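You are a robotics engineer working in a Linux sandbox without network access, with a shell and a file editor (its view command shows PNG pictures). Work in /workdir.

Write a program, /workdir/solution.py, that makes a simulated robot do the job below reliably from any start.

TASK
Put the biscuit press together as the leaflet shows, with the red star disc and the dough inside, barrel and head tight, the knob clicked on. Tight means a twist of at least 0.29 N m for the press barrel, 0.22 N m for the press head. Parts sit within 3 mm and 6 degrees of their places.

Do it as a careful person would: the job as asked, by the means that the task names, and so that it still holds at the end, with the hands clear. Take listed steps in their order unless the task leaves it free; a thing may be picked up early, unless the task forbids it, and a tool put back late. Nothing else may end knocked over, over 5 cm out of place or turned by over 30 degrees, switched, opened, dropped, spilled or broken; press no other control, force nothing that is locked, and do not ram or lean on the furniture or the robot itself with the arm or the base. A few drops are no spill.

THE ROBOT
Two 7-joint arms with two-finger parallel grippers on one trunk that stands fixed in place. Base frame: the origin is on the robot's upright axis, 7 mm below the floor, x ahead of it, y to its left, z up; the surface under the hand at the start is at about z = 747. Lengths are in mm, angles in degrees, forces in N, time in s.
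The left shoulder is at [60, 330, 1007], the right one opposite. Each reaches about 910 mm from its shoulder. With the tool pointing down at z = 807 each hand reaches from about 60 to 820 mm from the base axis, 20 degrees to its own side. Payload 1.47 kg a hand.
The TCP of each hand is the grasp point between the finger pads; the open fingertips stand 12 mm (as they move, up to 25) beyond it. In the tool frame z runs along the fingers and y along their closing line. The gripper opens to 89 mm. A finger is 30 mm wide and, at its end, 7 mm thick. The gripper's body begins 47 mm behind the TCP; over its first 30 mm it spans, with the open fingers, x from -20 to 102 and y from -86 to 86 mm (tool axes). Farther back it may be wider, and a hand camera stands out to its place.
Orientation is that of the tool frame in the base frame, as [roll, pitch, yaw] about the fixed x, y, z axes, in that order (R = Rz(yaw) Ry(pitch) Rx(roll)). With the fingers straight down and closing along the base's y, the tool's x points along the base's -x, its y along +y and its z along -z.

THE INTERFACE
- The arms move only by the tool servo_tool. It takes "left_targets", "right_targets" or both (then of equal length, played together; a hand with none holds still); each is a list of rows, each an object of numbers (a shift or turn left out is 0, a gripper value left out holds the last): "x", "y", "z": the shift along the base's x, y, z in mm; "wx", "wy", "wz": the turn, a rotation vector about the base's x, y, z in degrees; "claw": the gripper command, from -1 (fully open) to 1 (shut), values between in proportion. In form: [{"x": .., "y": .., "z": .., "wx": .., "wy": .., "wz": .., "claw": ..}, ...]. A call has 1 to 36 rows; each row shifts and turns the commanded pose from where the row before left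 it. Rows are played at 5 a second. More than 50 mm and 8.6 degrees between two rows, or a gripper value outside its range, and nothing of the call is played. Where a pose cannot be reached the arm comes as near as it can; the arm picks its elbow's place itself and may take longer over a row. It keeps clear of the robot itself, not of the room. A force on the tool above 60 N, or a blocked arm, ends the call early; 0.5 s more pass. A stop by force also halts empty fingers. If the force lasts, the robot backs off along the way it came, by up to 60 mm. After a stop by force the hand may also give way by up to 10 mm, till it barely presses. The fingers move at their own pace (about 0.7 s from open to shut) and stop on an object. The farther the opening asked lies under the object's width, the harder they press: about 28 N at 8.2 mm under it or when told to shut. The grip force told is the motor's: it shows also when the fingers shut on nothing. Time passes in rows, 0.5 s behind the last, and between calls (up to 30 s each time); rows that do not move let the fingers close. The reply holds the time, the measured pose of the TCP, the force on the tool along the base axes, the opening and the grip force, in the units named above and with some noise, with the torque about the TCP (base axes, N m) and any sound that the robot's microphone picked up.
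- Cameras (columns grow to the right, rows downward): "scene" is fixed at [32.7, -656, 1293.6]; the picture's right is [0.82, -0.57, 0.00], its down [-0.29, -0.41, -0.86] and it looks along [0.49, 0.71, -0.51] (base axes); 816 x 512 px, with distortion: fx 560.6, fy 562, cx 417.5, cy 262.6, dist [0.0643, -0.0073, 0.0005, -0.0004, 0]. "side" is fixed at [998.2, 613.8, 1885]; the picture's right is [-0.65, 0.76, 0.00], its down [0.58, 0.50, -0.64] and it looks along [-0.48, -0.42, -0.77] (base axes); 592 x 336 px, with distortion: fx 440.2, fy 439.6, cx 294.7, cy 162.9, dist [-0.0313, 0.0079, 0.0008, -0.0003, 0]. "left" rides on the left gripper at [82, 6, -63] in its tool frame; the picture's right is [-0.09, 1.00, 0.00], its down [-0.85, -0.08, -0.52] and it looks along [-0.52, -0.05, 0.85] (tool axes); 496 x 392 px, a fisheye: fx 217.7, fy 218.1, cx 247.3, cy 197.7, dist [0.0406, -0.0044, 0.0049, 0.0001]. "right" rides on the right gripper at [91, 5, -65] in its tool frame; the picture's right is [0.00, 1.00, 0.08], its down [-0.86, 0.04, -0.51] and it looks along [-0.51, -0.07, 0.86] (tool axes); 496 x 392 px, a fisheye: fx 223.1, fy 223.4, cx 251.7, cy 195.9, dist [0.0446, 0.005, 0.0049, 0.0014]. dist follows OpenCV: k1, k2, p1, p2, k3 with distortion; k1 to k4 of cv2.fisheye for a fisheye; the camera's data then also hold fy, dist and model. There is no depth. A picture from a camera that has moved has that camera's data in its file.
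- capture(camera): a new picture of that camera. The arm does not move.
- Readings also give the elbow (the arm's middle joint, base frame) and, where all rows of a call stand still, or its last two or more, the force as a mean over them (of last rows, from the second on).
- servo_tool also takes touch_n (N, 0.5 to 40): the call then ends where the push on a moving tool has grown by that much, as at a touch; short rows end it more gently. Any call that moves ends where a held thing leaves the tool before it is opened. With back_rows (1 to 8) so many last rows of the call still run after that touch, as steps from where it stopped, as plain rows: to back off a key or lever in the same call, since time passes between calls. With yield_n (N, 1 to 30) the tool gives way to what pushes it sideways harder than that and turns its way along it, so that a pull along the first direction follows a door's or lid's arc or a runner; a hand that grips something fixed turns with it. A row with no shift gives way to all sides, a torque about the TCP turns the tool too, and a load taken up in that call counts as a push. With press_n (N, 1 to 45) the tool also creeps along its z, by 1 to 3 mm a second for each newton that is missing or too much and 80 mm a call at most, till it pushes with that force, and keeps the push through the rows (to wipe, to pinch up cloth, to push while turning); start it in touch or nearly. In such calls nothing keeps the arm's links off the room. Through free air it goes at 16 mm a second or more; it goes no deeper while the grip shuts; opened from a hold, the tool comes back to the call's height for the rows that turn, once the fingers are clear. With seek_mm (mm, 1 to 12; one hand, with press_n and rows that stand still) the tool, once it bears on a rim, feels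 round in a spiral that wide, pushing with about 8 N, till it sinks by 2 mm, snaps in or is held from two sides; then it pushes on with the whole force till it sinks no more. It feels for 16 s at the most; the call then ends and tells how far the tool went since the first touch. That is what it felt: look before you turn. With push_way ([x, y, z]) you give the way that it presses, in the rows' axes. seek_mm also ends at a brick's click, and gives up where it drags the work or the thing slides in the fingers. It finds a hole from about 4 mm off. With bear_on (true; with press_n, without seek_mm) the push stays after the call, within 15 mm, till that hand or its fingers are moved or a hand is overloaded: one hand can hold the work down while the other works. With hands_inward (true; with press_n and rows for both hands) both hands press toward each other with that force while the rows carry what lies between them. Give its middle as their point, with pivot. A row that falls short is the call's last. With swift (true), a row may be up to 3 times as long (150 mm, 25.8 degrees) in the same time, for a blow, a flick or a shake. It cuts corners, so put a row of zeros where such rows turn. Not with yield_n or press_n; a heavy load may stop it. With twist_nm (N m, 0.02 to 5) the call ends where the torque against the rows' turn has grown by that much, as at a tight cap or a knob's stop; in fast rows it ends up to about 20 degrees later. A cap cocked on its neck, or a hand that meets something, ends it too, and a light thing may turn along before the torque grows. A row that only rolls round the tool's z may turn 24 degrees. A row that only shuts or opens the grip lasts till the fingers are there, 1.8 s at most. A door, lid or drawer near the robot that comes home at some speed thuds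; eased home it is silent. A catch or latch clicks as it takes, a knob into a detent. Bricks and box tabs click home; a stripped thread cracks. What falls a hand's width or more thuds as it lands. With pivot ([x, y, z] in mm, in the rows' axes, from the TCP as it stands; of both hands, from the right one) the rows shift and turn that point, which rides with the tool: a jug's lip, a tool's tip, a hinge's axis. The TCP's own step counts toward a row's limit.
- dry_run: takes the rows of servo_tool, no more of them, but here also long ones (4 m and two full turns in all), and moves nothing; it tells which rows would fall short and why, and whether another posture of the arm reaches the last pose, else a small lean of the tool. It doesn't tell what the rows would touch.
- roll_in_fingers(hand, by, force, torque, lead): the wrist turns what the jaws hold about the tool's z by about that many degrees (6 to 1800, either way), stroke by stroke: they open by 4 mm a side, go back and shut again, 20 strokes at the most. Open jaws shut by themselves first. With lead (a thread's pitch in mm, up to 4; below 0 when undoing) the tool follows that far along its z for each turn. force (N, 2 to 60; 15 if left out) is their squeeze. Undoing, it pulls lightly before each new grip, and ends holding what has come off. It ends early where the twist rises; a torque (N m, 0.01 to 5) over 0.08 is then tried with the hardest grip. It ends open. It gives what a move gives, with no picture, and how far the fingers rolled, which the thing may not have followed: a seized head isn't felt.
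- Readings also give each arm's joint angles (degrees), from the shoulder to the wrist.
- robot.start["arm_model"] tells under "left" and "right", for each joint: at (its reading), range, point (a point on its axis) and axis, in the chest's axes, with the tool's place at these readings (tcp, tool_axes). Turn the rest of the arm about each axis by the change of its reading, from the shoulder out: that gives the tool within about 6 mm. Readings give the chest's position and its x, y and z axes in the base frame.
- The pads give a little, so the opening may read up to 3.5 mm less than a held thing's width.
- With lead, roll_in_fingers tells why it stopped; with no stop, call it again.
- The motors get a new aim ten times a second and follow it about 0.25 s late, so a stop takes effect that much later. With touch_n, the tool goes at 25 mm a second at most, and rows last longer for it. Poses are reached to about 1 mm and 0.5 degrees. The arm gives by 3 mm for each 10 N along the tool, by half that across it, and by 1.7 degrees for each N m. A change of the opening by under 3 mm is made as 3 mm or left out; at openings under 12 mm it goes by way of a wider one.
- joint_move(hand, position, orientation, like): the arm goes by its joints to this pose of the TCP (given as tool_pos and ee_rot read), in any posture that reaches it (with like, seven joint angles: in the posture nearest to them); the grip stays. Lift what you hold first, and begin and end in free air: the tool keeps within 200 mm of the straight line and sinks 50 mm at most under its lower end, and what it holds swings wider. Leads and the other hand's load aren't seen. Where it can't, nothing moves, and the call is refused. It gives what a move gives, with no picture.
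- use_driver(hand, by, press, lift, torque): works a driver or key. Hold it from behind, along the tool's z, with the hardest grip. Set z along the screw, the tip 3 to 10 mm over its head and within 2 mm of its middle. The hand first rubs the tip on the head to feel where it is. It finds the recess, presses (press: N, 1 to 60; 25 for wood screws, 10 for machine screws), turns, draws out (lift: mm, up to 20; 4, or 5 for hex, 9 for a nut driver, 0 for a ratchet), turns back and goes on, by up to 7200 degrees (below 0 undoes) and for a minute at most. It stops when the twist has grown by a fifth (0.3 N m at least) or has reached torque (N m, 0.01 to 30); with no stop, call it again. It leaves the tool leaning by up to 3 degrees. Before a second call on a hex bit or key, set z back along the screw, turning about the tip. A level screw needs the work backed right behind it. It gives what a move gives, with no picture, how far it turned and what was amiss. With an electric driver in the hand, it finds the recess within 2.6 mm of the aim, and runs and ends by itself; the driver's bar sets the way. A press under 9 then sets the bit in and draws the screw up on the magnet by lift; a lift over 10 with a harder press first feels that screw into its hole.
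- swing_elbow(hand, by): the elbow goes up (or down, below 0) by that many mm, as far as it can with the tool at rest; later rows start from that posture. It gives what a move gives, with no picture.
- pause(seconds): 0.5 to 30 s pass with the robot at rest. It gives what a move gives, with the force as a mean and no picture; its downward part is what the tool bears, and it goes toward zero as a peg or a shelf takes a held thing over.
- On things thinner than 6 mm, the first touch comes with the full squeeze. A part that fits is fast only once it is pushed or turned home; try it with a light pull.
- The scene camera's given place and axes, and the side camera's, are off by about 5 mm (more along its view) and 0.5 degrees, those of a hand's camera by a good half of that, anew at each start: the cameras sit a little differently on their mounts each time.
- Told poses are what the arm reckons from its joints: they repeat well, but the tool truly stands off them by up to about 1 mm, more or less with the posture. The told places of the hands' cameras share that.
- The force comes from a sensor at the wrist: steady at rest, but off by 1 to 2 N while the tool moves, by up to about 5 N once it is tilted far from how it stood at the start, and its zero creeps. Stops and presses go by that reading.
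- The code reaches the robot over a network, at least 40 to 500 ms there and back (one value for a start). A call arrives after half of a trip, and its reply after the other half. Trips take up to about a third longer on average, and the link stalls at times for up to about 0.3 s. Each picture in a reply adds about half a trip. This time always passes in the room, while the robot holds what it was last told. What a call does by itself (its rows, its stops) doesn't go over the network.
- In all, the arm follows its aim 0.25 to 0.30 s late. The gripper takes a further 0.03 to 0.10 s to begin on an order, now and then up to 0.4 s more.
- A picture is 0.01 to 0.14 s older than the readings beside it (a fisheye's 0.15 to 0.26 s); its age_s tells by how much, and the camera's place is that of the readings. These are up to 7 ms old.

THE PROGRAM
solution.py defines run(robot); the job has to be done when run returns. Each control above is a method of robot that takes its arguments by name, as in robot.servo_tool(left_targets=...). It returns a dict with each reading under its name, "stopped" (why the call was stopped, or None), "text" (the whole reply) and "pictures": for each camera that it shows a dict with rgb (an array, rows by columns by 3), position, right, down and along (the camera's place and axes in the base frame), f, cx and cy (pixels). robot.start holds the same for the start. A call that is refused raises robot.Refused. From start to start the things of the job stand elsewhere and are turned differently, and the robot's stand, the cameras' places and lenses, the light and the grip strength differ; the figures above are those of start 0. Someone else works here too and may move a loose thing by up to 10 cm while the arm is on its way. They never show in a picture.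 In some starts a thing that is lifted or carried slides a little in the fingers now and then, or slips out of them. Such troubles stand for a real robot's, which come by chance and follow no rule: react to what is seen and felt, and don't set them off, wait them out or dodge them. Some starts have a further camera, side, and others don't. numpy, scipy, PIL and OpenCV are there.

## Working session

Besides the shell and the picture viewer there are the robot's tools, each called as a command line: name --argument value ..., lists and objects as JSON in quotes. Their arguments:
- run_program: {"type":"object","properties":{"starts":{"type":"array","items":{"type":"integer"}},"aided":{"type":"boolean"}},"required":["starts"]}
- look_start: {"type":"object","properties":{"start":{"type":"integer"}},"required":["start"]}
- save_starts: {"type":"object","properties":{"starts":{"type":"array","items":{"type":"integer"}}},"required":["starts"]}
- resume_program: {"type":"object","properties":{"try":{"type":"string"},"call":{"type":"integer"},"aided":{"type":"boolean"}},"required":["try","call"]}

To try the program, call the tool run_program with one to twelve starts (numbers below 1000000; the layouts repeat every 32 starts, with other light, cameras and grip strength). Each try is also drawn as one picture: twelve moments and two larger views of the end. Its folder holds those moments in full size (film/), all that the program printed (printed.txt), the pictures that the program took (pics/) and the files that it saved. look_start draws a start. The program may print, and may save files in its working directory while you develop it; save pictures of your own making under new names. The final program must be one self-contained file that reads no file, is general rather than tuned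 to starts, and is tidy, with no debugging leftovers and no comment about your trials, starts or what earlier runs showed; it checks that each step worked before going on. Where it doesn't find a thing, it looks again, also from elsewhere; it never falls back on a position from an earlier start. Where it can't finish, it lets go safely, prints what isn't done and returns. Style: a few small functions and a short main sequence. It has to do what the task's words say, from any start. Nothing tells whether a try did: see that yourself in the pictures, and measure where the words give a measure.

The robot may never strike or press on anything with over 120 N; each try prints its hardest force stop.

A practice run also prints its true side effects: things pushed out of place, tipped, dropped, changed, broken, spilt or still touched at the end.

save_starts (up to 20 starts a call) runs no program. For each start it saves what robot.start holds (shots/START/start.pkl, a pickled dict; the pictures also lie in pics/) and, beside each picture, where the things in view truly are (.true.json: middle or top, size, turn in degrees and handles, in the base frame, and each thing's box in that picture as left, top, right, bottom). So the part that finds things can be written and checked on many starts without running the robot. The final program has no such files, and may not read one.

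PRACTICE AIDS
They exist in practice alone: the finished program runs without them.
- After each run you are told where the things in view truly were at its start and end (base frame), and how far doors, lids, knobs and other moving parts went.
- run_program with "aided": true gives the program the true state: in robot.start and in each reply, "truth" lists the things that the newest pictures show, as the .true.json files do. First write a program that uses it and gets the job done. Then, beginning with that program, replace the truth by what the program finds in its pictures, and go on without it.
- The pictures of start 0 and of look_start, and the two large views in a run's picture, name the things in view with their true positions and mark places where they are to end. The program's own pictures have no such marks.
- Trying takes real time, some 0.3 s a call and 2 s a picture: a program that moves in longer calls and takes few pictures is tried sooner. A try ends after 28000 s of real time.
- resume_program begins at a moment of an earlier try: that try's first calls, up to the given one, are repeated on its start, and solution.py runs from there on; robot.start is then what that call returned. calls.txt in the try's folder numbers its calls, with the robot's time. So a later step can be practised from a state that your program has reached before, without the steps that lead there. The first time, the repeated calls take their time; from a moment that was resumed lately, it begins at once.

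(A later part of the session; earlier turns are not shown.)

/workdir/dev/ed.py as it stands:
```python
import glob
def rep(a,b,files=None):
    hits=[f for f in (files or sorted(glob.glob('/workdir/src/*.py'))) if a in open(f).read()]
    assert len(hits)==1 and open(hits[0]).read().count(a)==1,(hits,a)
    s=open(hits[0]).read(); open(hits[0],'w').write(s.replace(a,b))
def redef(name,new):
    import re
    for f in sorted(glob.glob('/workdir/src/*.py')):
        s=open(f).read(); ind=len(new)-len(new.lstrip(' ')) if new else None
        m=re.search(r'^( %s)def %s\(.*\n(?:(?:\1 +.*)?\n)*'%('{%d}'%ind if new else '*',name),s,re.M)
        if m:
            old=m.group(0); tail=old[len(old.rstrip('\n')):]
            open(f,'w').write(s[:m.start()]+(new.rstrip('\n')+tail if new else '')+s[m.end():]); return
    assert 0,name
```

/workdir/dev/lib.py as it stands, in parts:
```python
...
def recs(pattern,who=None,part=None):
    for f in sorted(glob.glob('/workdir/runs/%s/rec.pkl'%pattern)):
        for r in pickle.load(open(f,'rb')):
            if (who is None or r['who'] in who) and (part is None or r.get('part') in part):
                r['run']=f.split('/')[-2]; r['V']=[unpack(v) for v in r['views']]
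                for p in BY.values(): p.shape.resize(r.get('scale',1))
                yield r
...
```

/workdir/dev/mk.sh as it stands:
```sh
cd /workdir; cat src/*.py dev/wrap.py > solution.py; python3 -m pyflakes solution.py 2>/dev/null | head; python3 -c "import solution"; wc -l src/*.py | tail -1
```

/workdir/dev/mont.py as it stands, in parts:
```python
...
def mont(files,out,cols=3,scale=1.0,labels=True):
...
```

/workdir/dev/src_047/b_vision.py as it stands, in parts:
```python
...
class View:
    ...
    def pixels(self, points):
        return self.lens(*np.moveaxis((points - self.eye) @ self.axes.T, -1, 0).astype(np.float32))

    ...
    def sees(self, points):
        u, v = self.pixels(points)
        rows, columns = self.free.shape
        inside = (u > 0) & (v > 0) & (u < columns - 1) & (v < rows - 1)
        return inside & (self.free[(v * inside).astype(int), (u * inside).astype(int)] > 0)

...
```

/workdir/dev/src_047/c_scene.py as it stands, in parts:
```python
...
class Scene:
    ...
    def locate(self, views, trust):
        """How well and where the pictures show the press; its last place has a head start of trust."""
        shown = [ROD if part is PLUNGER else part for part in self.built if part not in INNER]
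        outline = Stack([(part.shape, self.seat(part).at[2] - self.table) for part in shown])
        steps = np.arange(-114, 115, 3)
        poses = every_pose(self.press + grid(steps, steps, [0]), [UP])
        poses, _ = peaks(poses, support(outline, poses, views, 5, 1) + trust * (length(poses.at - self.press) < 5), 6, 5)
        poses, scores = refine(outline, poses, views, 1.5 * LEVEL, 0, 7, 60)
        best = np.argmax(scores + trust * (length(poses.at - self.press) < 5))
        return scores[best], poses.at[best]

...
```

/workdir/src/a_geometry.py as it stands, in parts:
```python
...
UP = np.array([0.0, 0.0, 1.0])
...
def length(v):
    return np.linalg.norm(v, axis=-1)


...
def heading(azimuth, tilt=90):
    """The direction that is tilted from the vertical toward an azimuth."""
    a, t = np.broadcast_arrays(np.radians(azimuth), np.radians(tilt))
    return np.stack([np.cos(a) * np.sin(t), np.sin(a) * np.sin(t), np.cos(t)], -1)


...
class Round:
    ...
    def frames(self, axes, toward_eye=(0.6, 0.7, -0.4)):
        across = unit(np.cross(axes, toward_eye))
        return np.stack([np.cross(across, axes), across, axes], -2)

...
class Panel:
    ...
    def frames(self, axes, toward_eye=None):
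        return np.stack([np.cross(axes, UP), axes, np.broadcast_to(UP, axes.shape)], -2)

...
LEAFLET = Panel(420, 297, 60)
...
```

run_program --starts '[65,73,75,77,82,85,86,88]' --aided true

```text
start 65: the program ran to its end; ended at 1132 s after 710 calls; force stops 0; side effects: none; picture: runs/051_start65/film.png
truly, at the start (base frame, mm): press foot ring middle [342.0, 7.0, 757.0], turned 102.0 degrees; star disc middle [348.0, 348.0, 774.0], turned 89.0 degrees; sealing ring middle [423.0, 300.0, 772.0], turned -63.0 degrees; dough log middle [493.0, 409.0, 785.0], turned 8.0 degrees; plunger middle [446.0, -152.0, 794.0], turned 179.0 degrees; stop collar middle [326.0, -323.0, 767.0], turned -93.0 degrees; press barrel middle [542.0, 319.0, 781.0], turned 75.0 degrees; press head middle [516.0, -382.0, 768.0], turned -145.0 degrees; plunger knob middle [325.0, -249.0, 773.0], turned 32.0 degrees; diamond disc middle [345.0, 291.0, 774.0], turned -90.0 degrees; disc stand middle [432.0, 348.0, 758.0], turned -90.0 degrees; flower disc middle [345.0, 404.0, 774.0], turned -90.0 degrees; plunger stand middle [426.0, -313.0, 756.0], turned -95.0 degrees; biscuit press leaflet middle [739.0, -30.0, 877.0], turned -79.0 degrees
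truly, at the end (base frame, mm): press foot ring middle [341.0, 7.0, 757.0], turned 99.0 degrees; star disc middle [341.0, 6.0, 757.0], turned 84.0 degrees; dough log middle [340.0, 6.0, 784.0], turned 11.0 degrees; plunger middle [341.0, 8.0, 860.0], turned -179.0 degrees; stop collar middle [342.0, 7.0, 875.0], turned -93.0 degrees; press barrel middle [341.0, 7.0, 812.0], turned 123.0 degrees; press head middle [341.0, 7.0, 859.0], turned -92.0 degrees; plunger knob middle [341.0, 8.0, 914.0], turned 31.0 degrees; flower disc middle [345.0, 404.0, 774.0], turned -90.0 degrees; diamond disc middle [345.0, 291.0, 774.0], turned -90.0 degrees; disc stand middle [432.0, 348.0, 758.0], turned -90.0 degrees; plunger stand middle [426.0, -313.0, 756.0], turned -95.0 degrees
set the barrel on: its other end has to go down
The barrel took a twist of 0.56 N m.
put the dough in: it shifted in the fingers
set the head on: it was not where it had been
The head took a twist of 0.41 N m.
The press is put together.

start 73: the program ran to its end; ended at 1244 s after 704 calls; force stops 0; side effects: none; picture: runs/051_start73/film.png
truly, at the start (base frame, mm): press foot ring middle [587.0, 116.0, 745.0], turned 115.0 degrees; star disc middle [407.0, 443.0, 762.0], turned -72.0 degrees; sealing ring middle [503.0, 421.0, 761.0], turned -71.0 degrees; dough log middle [630.0, 336.0, 758.0], turned 58.0 degrees; plunger middle [502.0, -108.0, 797.0], turned -117.0 degrees; stop collar middle [667.0, -69.0, 739.0], turned -71.0 degrees; press barrel middle [408.0, 255.0, 754.0], turned -7.0 degrees; press head middle [452.0, -330.0, 740.0], turned 15.0 degrees; plunger knob middle [377.0, -147.0, 746.0], turned -173.0 degrees; diamond disc middle [420.0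, 387.0, 762.0], turned -74.0 degrees; disc stand middle [489.0, 468.0, 746.0], turned -74.0 degrees; flower disc middle [387.0, 499.0, 762.0], turned -74.0 degrees; plunger stand middle [572.0, -158.0, 744.0], turned -126.0 degrees; biscuit press leaflet middle [812.0, 160.0, 865.0], turned -89.0 degrees
truly, at the end (base frame, mm): press foot ring middle [476.0, 37.0, 745.0], turned 119.0 degrees; star disc middle [475.0, 37.0, 745.0], turned -86.0 degrees; sealing ring middle [475.0, 38.0, 748.0], turned -83.0 degrees; dough log middle [475.0, 37.0, 772.0], turned 52.0 degrees; plunger middle [477.0, 37.0, 848.0], turned -115.0 degrees; stop collar middle [477.0, 36.0, 863.0], turned -47.0 degrees; press barrel middle [476.0, 37.0, 799.0], turned 46.0 degrees; press head middle [476.0, 37.0, 847.0], turned -12.0 degrees; plunger knob middle [477.0, 37.0, 902.0], turned 158.0 degrees; diamond disc middle [420.0, 387.0, 762.0], turned -74.0 degrees; flower disc middle [387.0, 499.0, 762.0], turned -74.0 degrees; disc stand middle [489.0, 468.0, 746.0], turned -74.0 degrees; plunger stand middle [572.0, -158.0, 744.0], turned -126.0 degrees
The barrel took a twist of 0.53 N m.
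put the dough in: it was not where it had been
The head took a twist of 0.36 N m.
The press is put together.

start 75: the program ran to its end; ended at 1208 s after 794 calls; force stops 0; side effects: none; picture: runs/051_start75/film.png
truly, at the start (base frame, mm): press foot ring middle [342.0, -27.0, 746.0], turned 71.0 degrees; star disc middle [315.0, 400.0, 763.0], turned -99.0 degrees; sealing ring middle [397.0, 353.0, 761.0], turned 70.0 degrees; dough log middle [578.0, 268.0, 759.0], turned -55.0 degrees; plunger middle [382.0, -267.0, 798.0], turned 26.0 degrees; stop collar middle [467.0, -93.0, 740.0], turned -103.0 degrees; press barrel middle [390.0, 481.0, 770.0], turned -97.0 degrees; press head middle [440.0, -304.0, 756.0], turned -138.0 degrees; plunger knob middle [377.0, -174.0, 761.0], turned 112.0 degrees; plunger stand middle [478.0, -221.0, 745.0], turned -90.0 degrees; diamond disc middle [315.0, 341.0, 763.0], turned -87.0 degrees; disc stand middle [396.0, 405.0, 747.0], turned -87.0 degrees; flower disc middle [307.0, 460.0, 763.0], turned -87.0 degrees; biscuit press leaflet middle [748.0, 191.0, 865.0], turned -79.0 degrees
truly, at the end (base frame, mm): press foot ring middle [338.0, -36.0, 746.0], turned 72.0 degrees; star disc middle [338.0, -37.0, 745.0], turned -109.0 degrees; sealing ring middle [338.0, -37.0, 748.0], turned 59.0 degrees; dough log middle [337.0, -37.0, 773.0], turned -50.0 degrees; plunger middle [339.0, -36.0, 850.0], turned 26.0 degrees; stop collar middle [339.0, -36.0, 865.0], turned -88.0 degrees; press barrel middle [338.0, -36.0, 801.0], turned -11.0 degrees; press head middle [338.0, -36.0, 849.0], turned -105.0 degrees; plunger knob middle [339.0, -36.0, 905.0], turned 113.0 degrees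; diamond disc middle [315.0, 341.0, 763.0], turned -87.0 degrees; flower disc middle [307.0, 460.0, 763.0], turned -87.0 degrees; disc stand middle [396.0, 405.0, 747.0], turned -87.0 degrees; plunger stand middle [478.0, -221.0, 745.0], turned -90.0 degrees
set the barrel on: it was not where it had been
the barrel: it slipped from the fingers
set the barrel on: it was not in its place
set the barrel on: its other end has to go down
the barrel: it slipped from the fingers
set the barrel on: it was not in its place
The barrel took a twist of 0.60 N m.
The head took a twist of 0.41 N m.
The press is put together.

start 77: the program ran to its end; ended at 1346 s after 866 calls; force stops 0; side effects: none; picture: runs/051_start77/film.png
truly, at the start (base frame, mm): press foot ring middle [655.0, 36.0, 763.0], turned -149.0 degrees; star disc middle [505.0, 389.0, 779.0], turned -116.0 degrees; sealing ring middle [524.0, 298.0, 778.0], turned -137.0 degrees; dough log middle [598.0, 376.0, 791.0], turned 73.0 degrees; plunger middle [527.0, -400.0, 800.0], turned -60.0 degrees; stop collar middle [466.0, -236.0, 772.0], turned -179.0 degrees; press barrel middle [716.0, 388.0, 772.0], turned -57.0 degrees; press head middle [670.0, -145.0, 758.0], turned -82.0 degrees; plunger knob middle [590.0, -287.0, 778.0], turned -139.0 degrees; diamond disc middle [461.0, 351.0, 779.0], turned -137.0 degrees; disc stand middle [564.0, 329.0, 763.0], turned -137.0 degrees; flower disc middle [549.0, 432.0, 779.0], turned -137.0 degrees; plunger stand middle [569.0, -281.0, 762.0], turned -95.0 degrees
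truly, at the end (base frame, mm): press foot ring middle [503.0, -7.0, 763.0], turned -149.0 degrees; star disc middle [503.0, -6.0, 762.0], turned -86.0 degrees; sealing ring middle [502.0, -6.0, 765.0], turned -122.0 degrees; dough log middle [503.0, -6.0, 790.0], turned 71.0 degrees; plunger middle [502.0, -6.0, 867.0], turned -66.0 degrees; stop collar middle [502.0, -6.0, 882.0], turned 166.0 degrees; press barrel middle [503.0, -7.0, 818.0], turned 37.0 degrees; press head middle [503.0, -7.0, 866.0], turned -44.0 degrees; plunger knob middle [502.0, -6.0, 922.0], turned -132.0 degrees; diamond disc middle [461.0, 351.0, 779.0], turned -137.0 degrees; flower disc middle [549.0, 432.0, 779.0], turned -137.0 degrees; disc stand middle [564.0, 329.0, 763.0], turned -137.0 degrees; plunger stand middle [569.0, -281.0, 762.0], turned -95.0 degrees
stand the foot ring up: it was not where it had been
stand the foot ring up: it was not in its place
set the barrel on: its other end has to go down
the barrel: it slipped from the fingers
set the barrel on: it was not in its place
The barrel took a twist of 0.49 N m.
The head took a twist of 0.34 N m.
put the collar on: the fingers did not get round it
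The press is put together.

start 82: the program ran to its end; ended at 1188 s after 741 calls; force stops 0; side effects: none; picture: runs/051_start82/film.png
truly, at the start (base frame, mm): press foot ring middle [611.0, -13.0, 748.0], turned 61.0 degrees; star disc middle [503.0, 320.0, 765.0], turned -102.0 degrees; sealing ring middle [594.0, 287.0, 764.0], turned -59.0 degrees; dough log middle [677.0, 424.0, 776.0], turned -28.0 degrees; plunger middle [406.0, -285.0, 785.0], turned 106.0 degrees; stop collar middle [659.0, -281.0, 757.0], turned -30.0 degrees; press barrel middle [597.0, 397.0, 772.0], turned -103.0 degrees; press head middle [460.0, -173.0, 753.0], turned 13.0 degrees; plunger knob middle [479.0, -397.0, 748.0], turned -173.0 degrees; diamond disc middle [515.0, 266.0, 765.0], turned -79.0 degrees; flower disc middle [494.0, 375.0, 765.0], turned -79.0 degrees; plunger stand middle [566.0, -281.0, 747.0], turned -102.0 degrees; disc stand middle [589.0, 337.0, 749.0], turned -79.0 degrees
truly, at the end (base frame, mm): press foot ring middle [519.0, 2.0, 748.0], turned 60.0 degrees; star disc middle [518.0, 2.0, 747.0], turned -122.0 degrees; sealing ring middle [518.0, 1.0, 750.0], turned -78.0 degrees; dough log middle [518.0, 0.0, 775.0], turned -29.0 degrees; plunger middle [518.0, 2.0, 851.0], turned 113.0 degrees; stop collar middle [519.0, 1.0, 866.0], turned -31.0 degrees; press barrel middle [519.0, 2.0, 802.0], turned 170.0 degrees; press head middle [519.0, 2.0, 850.0], turned 107.0 degrees; plunger knob middle [518.0, 2.0, 905.0], turned -158.0 degrees; flower disc middle [493.0, 376.0, 765.0], turned -78.0 degrees; diamond disc middle [515.0, 266.0, 765.0], turned -79.0 degrees; disc stand middle [589.0, 337.0, 749.0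], turned -79.0 degrees; plunger stand middle [566.0, -281.0, 747.0], turned -102.0 degrees
the barrel: it slipped from the fingers
set the barrel on: it was not in its place
the barrel: it slipped from the fingers
set the barrel on: it was not in its place
The barrel took a twist of 0.45 N m.
The head took a twist of 0.43 N m.
The press is put together.

start 85: the program ran to its end; ended at 1327 s after 869 calls; force stops 0; side effects: none; picture: runs/051_start85/film.png
truly, at the start (base frame, mm): press foot ring middle [554.0, -5.0, 753.0], turned -115.0 degrees; star disc middle [283.0, 249.0, 770.0], turned 84.0 degrees; sealing ring middle [371.0, 209.0, 768.0], turned 117.0 degrees; dough log middle [470.0, 136.0, 766.0], turned 86.0 degrees; plunger middle [458.0, -450.0, 791.0], turned 10.0 degrees; stop collar middle [508.0, -444.0, 747.0], turned 53.0 degrees; press barrel middle [381.0, 374.0, 773.0], turned 96.0 degrees; press head middle [318.0, -374.0, 748.0], turned 110.0 degrees; plunger knob middle [575.0, -202.0, 769.0], turned 174.0 degrees; diamond disc middle [290.0, 195.0, 770.0], turned -85.0 degrees; plunger stand middle [457.0, -241.0, 752.0], turned -82.0 degrees; disc stand middle [369.0, 258.0, 754.0], turned -85.0 degrees; flower disc middle [281.0, 307.0, 770.0], turned -85.0 degrees; biscuit press leaflet middle [729.0, -56.0, 872.0], turned -85.0 degrees
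truly, at the end (base frame, mm): press foot ring middle [433.0, -10.0, 753.0], turned -127.0 degrees; star disc middle [433.0, -11.0, 752.0], turned 58.0 degrees; sealing ring middle [433.0, -11.0, 756.0], turned 92.0 degrees; dough log middle [433.0, -11.0, 781.0], turned 91.0 degrees; plunger middle [433.0, -11.0, 860.0], turned 8.0 degrees; stop collar middle [433.0, -11.0, 875.0], turned 54.0 degrees; press barrel middle [433.0, -10.0, 809.0], turned -53.0 degrees; press head middle [433.0, -10.0, 858.0], turned 34.0 degrees; plunger knob middle [433.0, -11.0, 916.0], turned 174.0 degrees; flower disc middle [281.0, 307.0, 770.0], turned -85.0 degrees; disc stand middle [369.0, 258.0, 754.0], turned -85.0 degrees; plunger stand middle [457.0, -241.0, 752.0], turned -82.0 degrees; diamond disc middle [290.0, 195.0, 770.0], turned -85.0 degrees
set the barrel on: its other end has to go down
set the barrel on: it did not go in
The barrel took a twist of 0.54 N m.
screw the head tight: the press was not where it had been
screw the head tight: the press was not where it had been
screw the head tight: the press was not where it had been
screw the head tight: the press was not where it had been
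screw the head tight: the press was not where it had been
The head took a twist of 0.37 N m.
The press is put together.

start 86: the program ran to its end; ended at 1367 s after 784 calls; force stops 0; side effects: none; picture: runs/051_start86/film.png
truly, at the start (base frame, mm): press foot ring middle [691.0, 5.0, 749.0], turned -109.0 degrees; star disc middle [527.0, 263.0, 764.0], turned -93.0 degrees; sealing ring middle [600.0, 204.0, 763.0], turned -98.0 degrees; dough log middle [608.0, 112.0, 761.0], turned -131.0 degrees; plunger middle [565.0, -359.0, 801.0], turned 151.0 degrees; stop collar middle [668.0, -351.0, 743.0], turned -55.0 degrees; press barrel middle [610.0, 285.0, 772.0], turned -71.0 degrees; press head middle [595.0, -415.0, 759.0], turned 158.0 degrees; plunger knob middle [364.0, -333.0, 749.0], turned -5.0 degrees; diamond disc middle [521.0, 206.0, 764.0], turned -98.0 degrees; flower disc middle [536.0, 319.0, 764.0], turned -98.0 degrees; disc stand middle [611.0, 251.0, 749.0], turned -98.0 degrees; plunger stand middle [510.0, -406.0, 748.0], turned -114.0 degrees
truly, at the end (base frame, mm): press foot ring middle [500.0, -6.0, 749.0], turned -104.0 degrees; star disc middle [500.0, -5.0, 748.0], turned -59.0 degrees; sealing ring middle [500.0, -6.0, 751.0], turned -92.0 degrees; dough log middle [501.0, -5.0, 776.0], turned -130.0 degrees; plunger middle [501.0, -5.0, 853.0], turned 154.0 degrees; stop collar middle [502.0, -5.0, 867.0], turned -2.0 degrees; press barrel middle [500.0, -6.0, 803.0], turned 83.0 degrees; press head middle [500.0, -6.0, 851.0], turned 158.0 degrees; plunger knob middle [501.0, -5.0, 907.0], turned -46.0 degrees; flower disc middle [536.0, 319.0, 764.0], turned -98.0 degrees;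 plunger stand middle [510.0, -406.0, 748.0], turned -114.0 degrees; diamond disc middle [521.0, 206.0, 764.0], turned -98.0 degrees; disc stand middle [611.0, 251.0, 749.0], turned -98.0 degrees
stand the foot ring up: it was not where it had been
set the barrel on: its other end has to go down
The barrel took a twist of 0.49 N m.
The head took a twist of 0.49 N m.
the collar: it slipped from the fingers
put the collar on: it was not in its place
The press is put together.

start 88: the program ran to its end; ended at 1108 s after 719 calls; force stops 0; side effects: none; picture: runs/051_start88/film.png
truly, at the start (base frame, mm): press foot ring middle [504.0, 33.0, 755.0], turned -126.0 degrees; star disc middle [461.0, 263.0, 771.0], turned -80.0 degrees; sealing ring middle [542.0, 221.0, 770.0], turned -105.0 degrees; dough log middle [715.0, 134.0, 768.0], turned -41.0 degrees; plunger middle [704.0, -358.0, 808.0], turned -157.0 degrees; stop collar middle [632.0, -235.0, 765.0], turned 108.0 degrees; press barrel middle [596.0, 283.0, 779.0], turned -158.0 degrees; press head middle [600.0, -396.0, 766.0], turned 60.0 degrees; plunger knob middle [551.0, -257.0, 771.0], turned 67.0 degrees; diamond disc middle [464.0, 202.0, 771.0], turned -85.0 degrees; plunger stand middle [573.0, -310.0, 754.0], turned -85.0 degrees; flower disc middle [454.0, 320.0, 771.0], turned -85.0 degrees; disc stand middle [542.0, 268.0, 756.0], turned -85.0 degrees
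truly, at the end (base frame, mm): press foot ring middle [503.0, 20.0, 755.0], turned -126.0 degrees; star disc middle [503.0, 19.0, 755.0], turned -96.0 degrees; sealing ring middle [503.0, 19.0, 758.0], turned -92.0 degrees; dough log middle [504.0, 19.0, 783.0], turned -47.0 degrees; plunger middle [504.0, 20.0, 860.0], turned -157.0 degrees; stop collar middle [503.0, 20.0, 874.0], turned 98.0 degrees; press barrel middle [503.0, 20.0, 810.0], turned -4.0 degrees; press head middle [503.0, 20.0, 858.0], turned -177.0 degrees; plunger knob middle [504.0, 20.0, 914.0], turned 71.0 degrees; flower disc middle [454.0, 320.0, 771.0], turned -85.0 degrees; diamond disc middle [464.0, 202.0, 771.0], turned -85.0 degrees; disc stand middle [542.0, 268.0, 756.0], turned -85.0 degrees; plunger stand middle [573.0, -310.0, 754.0], turned -85.0 degrees
the barrel: it slipped from the fingers
set the barrel on: it was not in its place
set the barrel on: its other end has to go down
The barrel took a twist of 0.50 N m.
The head took a twist of 0.35 N m.
The press is put together.
```

```bash
cd /workdir; rm -rf dev/src_047; cp -r src dev/src_051; for s in 75 77 82 88; do echo == $s; grep -B4 "barrel: it slipped" runs/051_start$s/log.txt | grep -v "^--\|see pick\|PRINT" | cut -c1-125; done; echo; grep -A1 "press steady" runs/051_start85/log.txt | grep press | tail -18 | grep -v PRINT| cut -c1-90; grep "colour sealing" runs/051_start65/log.txt
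```

```text
== 75
 190 298   feel False  short [-0.7 -0.3 -0.3]
 191 300   grip True 45.0 44.8 27.8
 192 301   choose hover cost -1.1 [345.7 -16.4 842.5] x [ 0.2  0.6 -0.8] z [-0.2 -0.7 -0.6] [57.8] gaps [30. 30. 30.]
 193 306      servo left [302.5, 114.3, 876.2] F [-0.9, -0.8, 0.2] row 19 (left hand): the held thing left the tool 
 272 433   feel False  short [ 0.6 -0.7 -0.5]
 273 434   grip True 45.0 44.3 28.1
 274 436   choose hover cost -1.1 [345.9 -16.7 842.7] x [ 0.2  0.6 -0.8] z [-0.2 -0.7 -0.6] [57.3] gaps [30. 30. 30.]
 275 440      servo left [398.1, -17.9, 898.0] F [-0.4, -0.6, 0.0] row 16 (left hand): the held thing left the tool 
== 77
 293 476   feel False  short [ 0.4 -0.6 -0.3]
 294 477   grip True 44.5 44.0 26.9
 295 479   choose hover cost -1.1 [507.2  15.2 855.8] x [ 0.2  0.6 -0.8] z [-0.2 -0.7 -0.6] [57.] gaps [30. 30. 30.]
 296 484      servo left [457.3, 86.6, 878.3] F [0.2, -0.9, -1.0] row 23 (left hand): the held thing left the tool 
== 82
 185 313   feel False  short [-0.6 -0.9 -0.5]
 186 315   grip True 44.1 44.4 28.1
 187 317   choose hover cost -1.1 [520.1  20.  842.6] x [ 0.2  0.6 -0.8] z [-0.2 -0.7 -0.6] [49.] gaps [30. 30. 30.]
 188 317      servo left [550.1, 386.3, 822.7] F [1.0, 0.1, 1.3] row 1 (left hand): the held thing left the tool 
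 229 379   feel False  short [ 0.2  0.2 -0.3]
 230 381   grip True 44.1 44.4 27.4
 231 383      servo left [540.7, 373.4, 828.7] F [0.9, 0.0, 1.3] row 6 (left hand): the held thing left the tool 
== 88
 163 266   feel False  short [ 0.5  0.3 -0.5]
 164 268   grip True 44.5 44.4 27.2
 165 270   choose hover cost -1.1 [509.1  44.  849.5] x [ 0.2  0.6 -0.8] z [-0.2 -0.7 -0.6] [57.4] gaps [30. 30. 30.]
 166 271      servo left [559.0, 295.7, 873.2] F [-0.3, 0.7, 0.5] row 4 (left hand): the held thing left the tool 

 319 508   press steady 1 0.41 d [ 2.7 -3.4] err [ 3.1 -3.2]
 543 847   press steady 2 0.24 d [0.2 0.5] err [0.  0.6] rod [1. 0.] 0
 546 850   press steady 1 0.34 d [102.9 104.7] err [102.9 105.3] rod [1. 0.] 0
 561 872   press steady 2 0.23 d [-0.2 -0. ] err [-0.2  0.6] rod [1. 0.] 0
 564 876   press steady 1 0.33 d [100.4  99.8] err [100.2 100.4] rod [1. 0.] 0
 579 897   press steady 2 0.24 d [0.5 0.3] err [0.3 0.9] rod [1. 0.] 0
 582 901   press steady 1 0.35 d [100.9 104.9] err [101.3 105.8] rod [1. 0.] 0
 597 924   press steady 2 0.23 d [-0.3  0. ] err [0.  0.9] rod [1. 0.] 0
 600 927   press steady 1 0.35 d [-41.1 -14.8] err [-41.1 -13.8] rod [1. 0.] 0
 615 949   press steady 2 0.22 d [ 0.2 -0.5] err [0.2 0.4] rod [1. 0.] 0
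 618 953   press steady 1 0.33 d [101.6  98.9] err [101.8  99.3] rod [1. 0.] 0
 633 976   press steady 2 0.24 d [-0.4  0.5] err [-0.2  0.9] rod [1. 0.] 0
 636 979   press steady 1 0.23 d [ 2.5 -2.2] err [ 2.3 -1.3] rod [1. 0.] 0
 141 239   colour sealing ring oc 0.00 [-36. -30. -12.] err [-0.3 -0.8 -0.1] 0
```

```bash
cd /workdir && grep -B9 "foot ring up: it was not in" runs/051_start77/log.txt | cut -c1-150; grep -B5 -A6 "did not get round" runs/051_start77/log.txt | cut -c1-160; grep -B13 "did not go in" runs/051_start85/log.txt | head -11| cut -c1-130; grep -h "hook depth" runs/05[01]_*/log.txt runs/047*/log.txt | awk '{printf "%s ",$5}'; echo; for r in runs/05[01]_*; do grep -c " tap " $r/log.txt; done | xargs
```

```text
  85 146   choose plan_grasp cost 0.1 [558.2  50.1 776.8] x [-0.5  0.9  0. ] z [-0.  0. -1.] [70.5 54.5] gaps [ 7.1 30.  30. ]
  93 160   see pick foot ring s 0.68 oc 0.00 d [-0.5  1.   1.6] err [-0.5  1.3 -1. ] tilt 0/0
  93 160   choose plan_grasp cost -0.4 [557.5  51.3 778.4] x [0.3 1.  0. ] z [ 0.  0. -1.] [70.5 54.5] gaps [ 9.2 30.  30. ]
 100 169   see pick foot ring s 0.68 oc 0.00 d [1.2 1.  1.2] err [0.7 2.3 0.2] tilt 0/0
 101 174   feel False  short [ 0.4 -1.   0.9]
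 102 175   grip True 54.5 55.5 28.0
 103 177      servo left [557.8, 51.7, 817.7] F [0.4, -0.7, -0.5] row 5 (left hand): the held thing left the tool 
 111 186   UNSEEN stand_foot foot ring s 0.03 oc 0.00 d [0. 0. 0.] err [-54.2 -43.9  -2.6] tilt 0/0
 125 203   SEARCH foot ring 4 0.82 [557.5  50.3 760.4] [-0.5  0.3 -2.6] tilt 3/0
 125 203 PRINT stand the foot ring up: it was not in its place
 683 1075   choose plan_grasp cost 1.0 [ 465.6 -236.5  791.5] x [-0.8 -0.6  0. ] z [-0. -0. -1.] [36.8 20.8] gaps [ 3.7 18.7 30. ]
 691 1085   see pick collar s 1.01 oc 0.00 d [-0.   0.8  1. ] err [-1.   0.1 -1.2] tilt 0/0
 691 1085   choose plan_grasp cost 0.1 [ 465.  -235.9  792.5] x [ 0.3 -1.   0. ] z [ 0.  0. -1.] [36.8 20.8] gaps [ 5.2 20.2 30. ]
 698 1095   see pick collar s 1.06 oc 0.00 d [ 0.3 -0.9  0.8] err [-0.7 -0.8 -0.5] tilt 0/0
 699 1099   feel True  short [-0.1  0.5  5.6]
 701 1101 PRINT put the collar on: the fingers did not get round it
 702 1103   choose plan_grasp cost 0.6 [ 465.  -235.9  792.5] x [1.  0.3 0. ] z [ 0.  0. -1.] [36.8 20.8] gaps [ 5.2 10.4 20.2]
 710 1114   see pick collar s 1.00 oc 0.00 d [ 0.5 -0.8  0.2] err [-0.5 -0.7 -1.1] tilt 0/0
 710 1114   choose plan_grasp cost 0.6 [ 465.5 -236.7  792.7] x [1.  0.3 0. ] z [ 0.  0. -1.] [36.8 20.8] gaps [ 5.4  9.5 20.4]
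 715 1120   see pick collar s 0.95 oc 0.00 d [ 0.1 -0.  -0.1] err [-0.4 -0.8 -1.2] tilt 0/0
 716 1124   feel False  short [-0.2  0.2  0.3]
 717 1126   grip True 20.8 20.4 27.9
 236 379   press hover 2 0.52 d [-1.3 -4. ] err [0.7 1.3]
 240 383   see check_hold barrel s 0.81 oc 0.00 d [ 0.3 -0.2 -4.3] err [ 0.9  1.4 -0.1] tilt 2/2
 240 383   press hover 1 0.47 d [-0.5 -0.2] err [0.2 1.1]
 243 388   feel True  short [-0.   0.  13.1] held err [ 0.4  0.7 -0.1] 0
 246 392   feel False  short [-0.2  0.  -0. ] held err [ 0.6  0.5 -0.2] 21
 248 398   feel True  short [-0.1  0.2  7. ] held err [ 0.5  1.4 -0.4] 0
 248 398   hook depth 0.2
 250 400   feel True  short [ 0.7  0.1 12.9] held err [ 0.3  0.9 -0.4] 0
 253 404   feel False  short [ 0.3 -0.1 -0.4] held err [ 0.3  0.4 -0.8] 20
 255 410   feel True  short [0.  0.3 7. ] held err [-0.3  1.3 -0.3] 0
 255 410   hook depth 0.0
2.4 8.8 3.3 2.0 8.5 2.7 0.0 0.0 0.0 0.0 0.0 0.0 0.0 0.0 0.0 0.0 0.0 0.0 0.0 0.0 0.0 0.0 8.6 2.7 2.7 9.0 3.3 9.0 3.6 3.8 8.8 0.2 0.0 2.5 8.3 2.6 8.7 4.0 4.0 8.1 3.6 3.5 2.6 
1 0 1 2 1 0 1 1 1 2 1 1 2 1
```

```bash
cd /workdir/dev && python3 - <<'EOF'
from ed import *
rep('best = np.argmax(scores + trust * (length(poses.at - self.press) < 5))','best = np.argmax(scores + trust * (length(poses.at - self.press) < 12))')
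EOF
sh mk.sh; cat > t8.py <<'EOF'
from lib import *
ims=[]
for r in recs('05[01]_start*',['survey']):
    t=r['truth'].get('biscuit press leaflet')
    if not t or len(ims)>=8 or r['run'] in('050_start65','050_start73'): continue
    a=heading(t['yaw']+180); F=LEAFLET.frames(a); up=LEAFLET.rise@F
    u,w=np.meshgrid(np.linspace(.5,-.5,380),np.linspace(.5,-.5,270)); P=np.array(t['centre'])+UP*3+u[...,None]*a*420+w[...,None]*up
    v=max(r['V'],key=lambda v:v.sees(P).mean()-length(v.eye-t['centre'])/3000)
    ims.append(cv2.remap(v.rgb,*v.pixels(P),cv2.INTER_CUBIC).clip(0,255).astype(np.uint8)[:,:,::-1])
mont(ims,'../v/s.png',4)
EOF
python3 t8.py
```

```text
 1390 total
```

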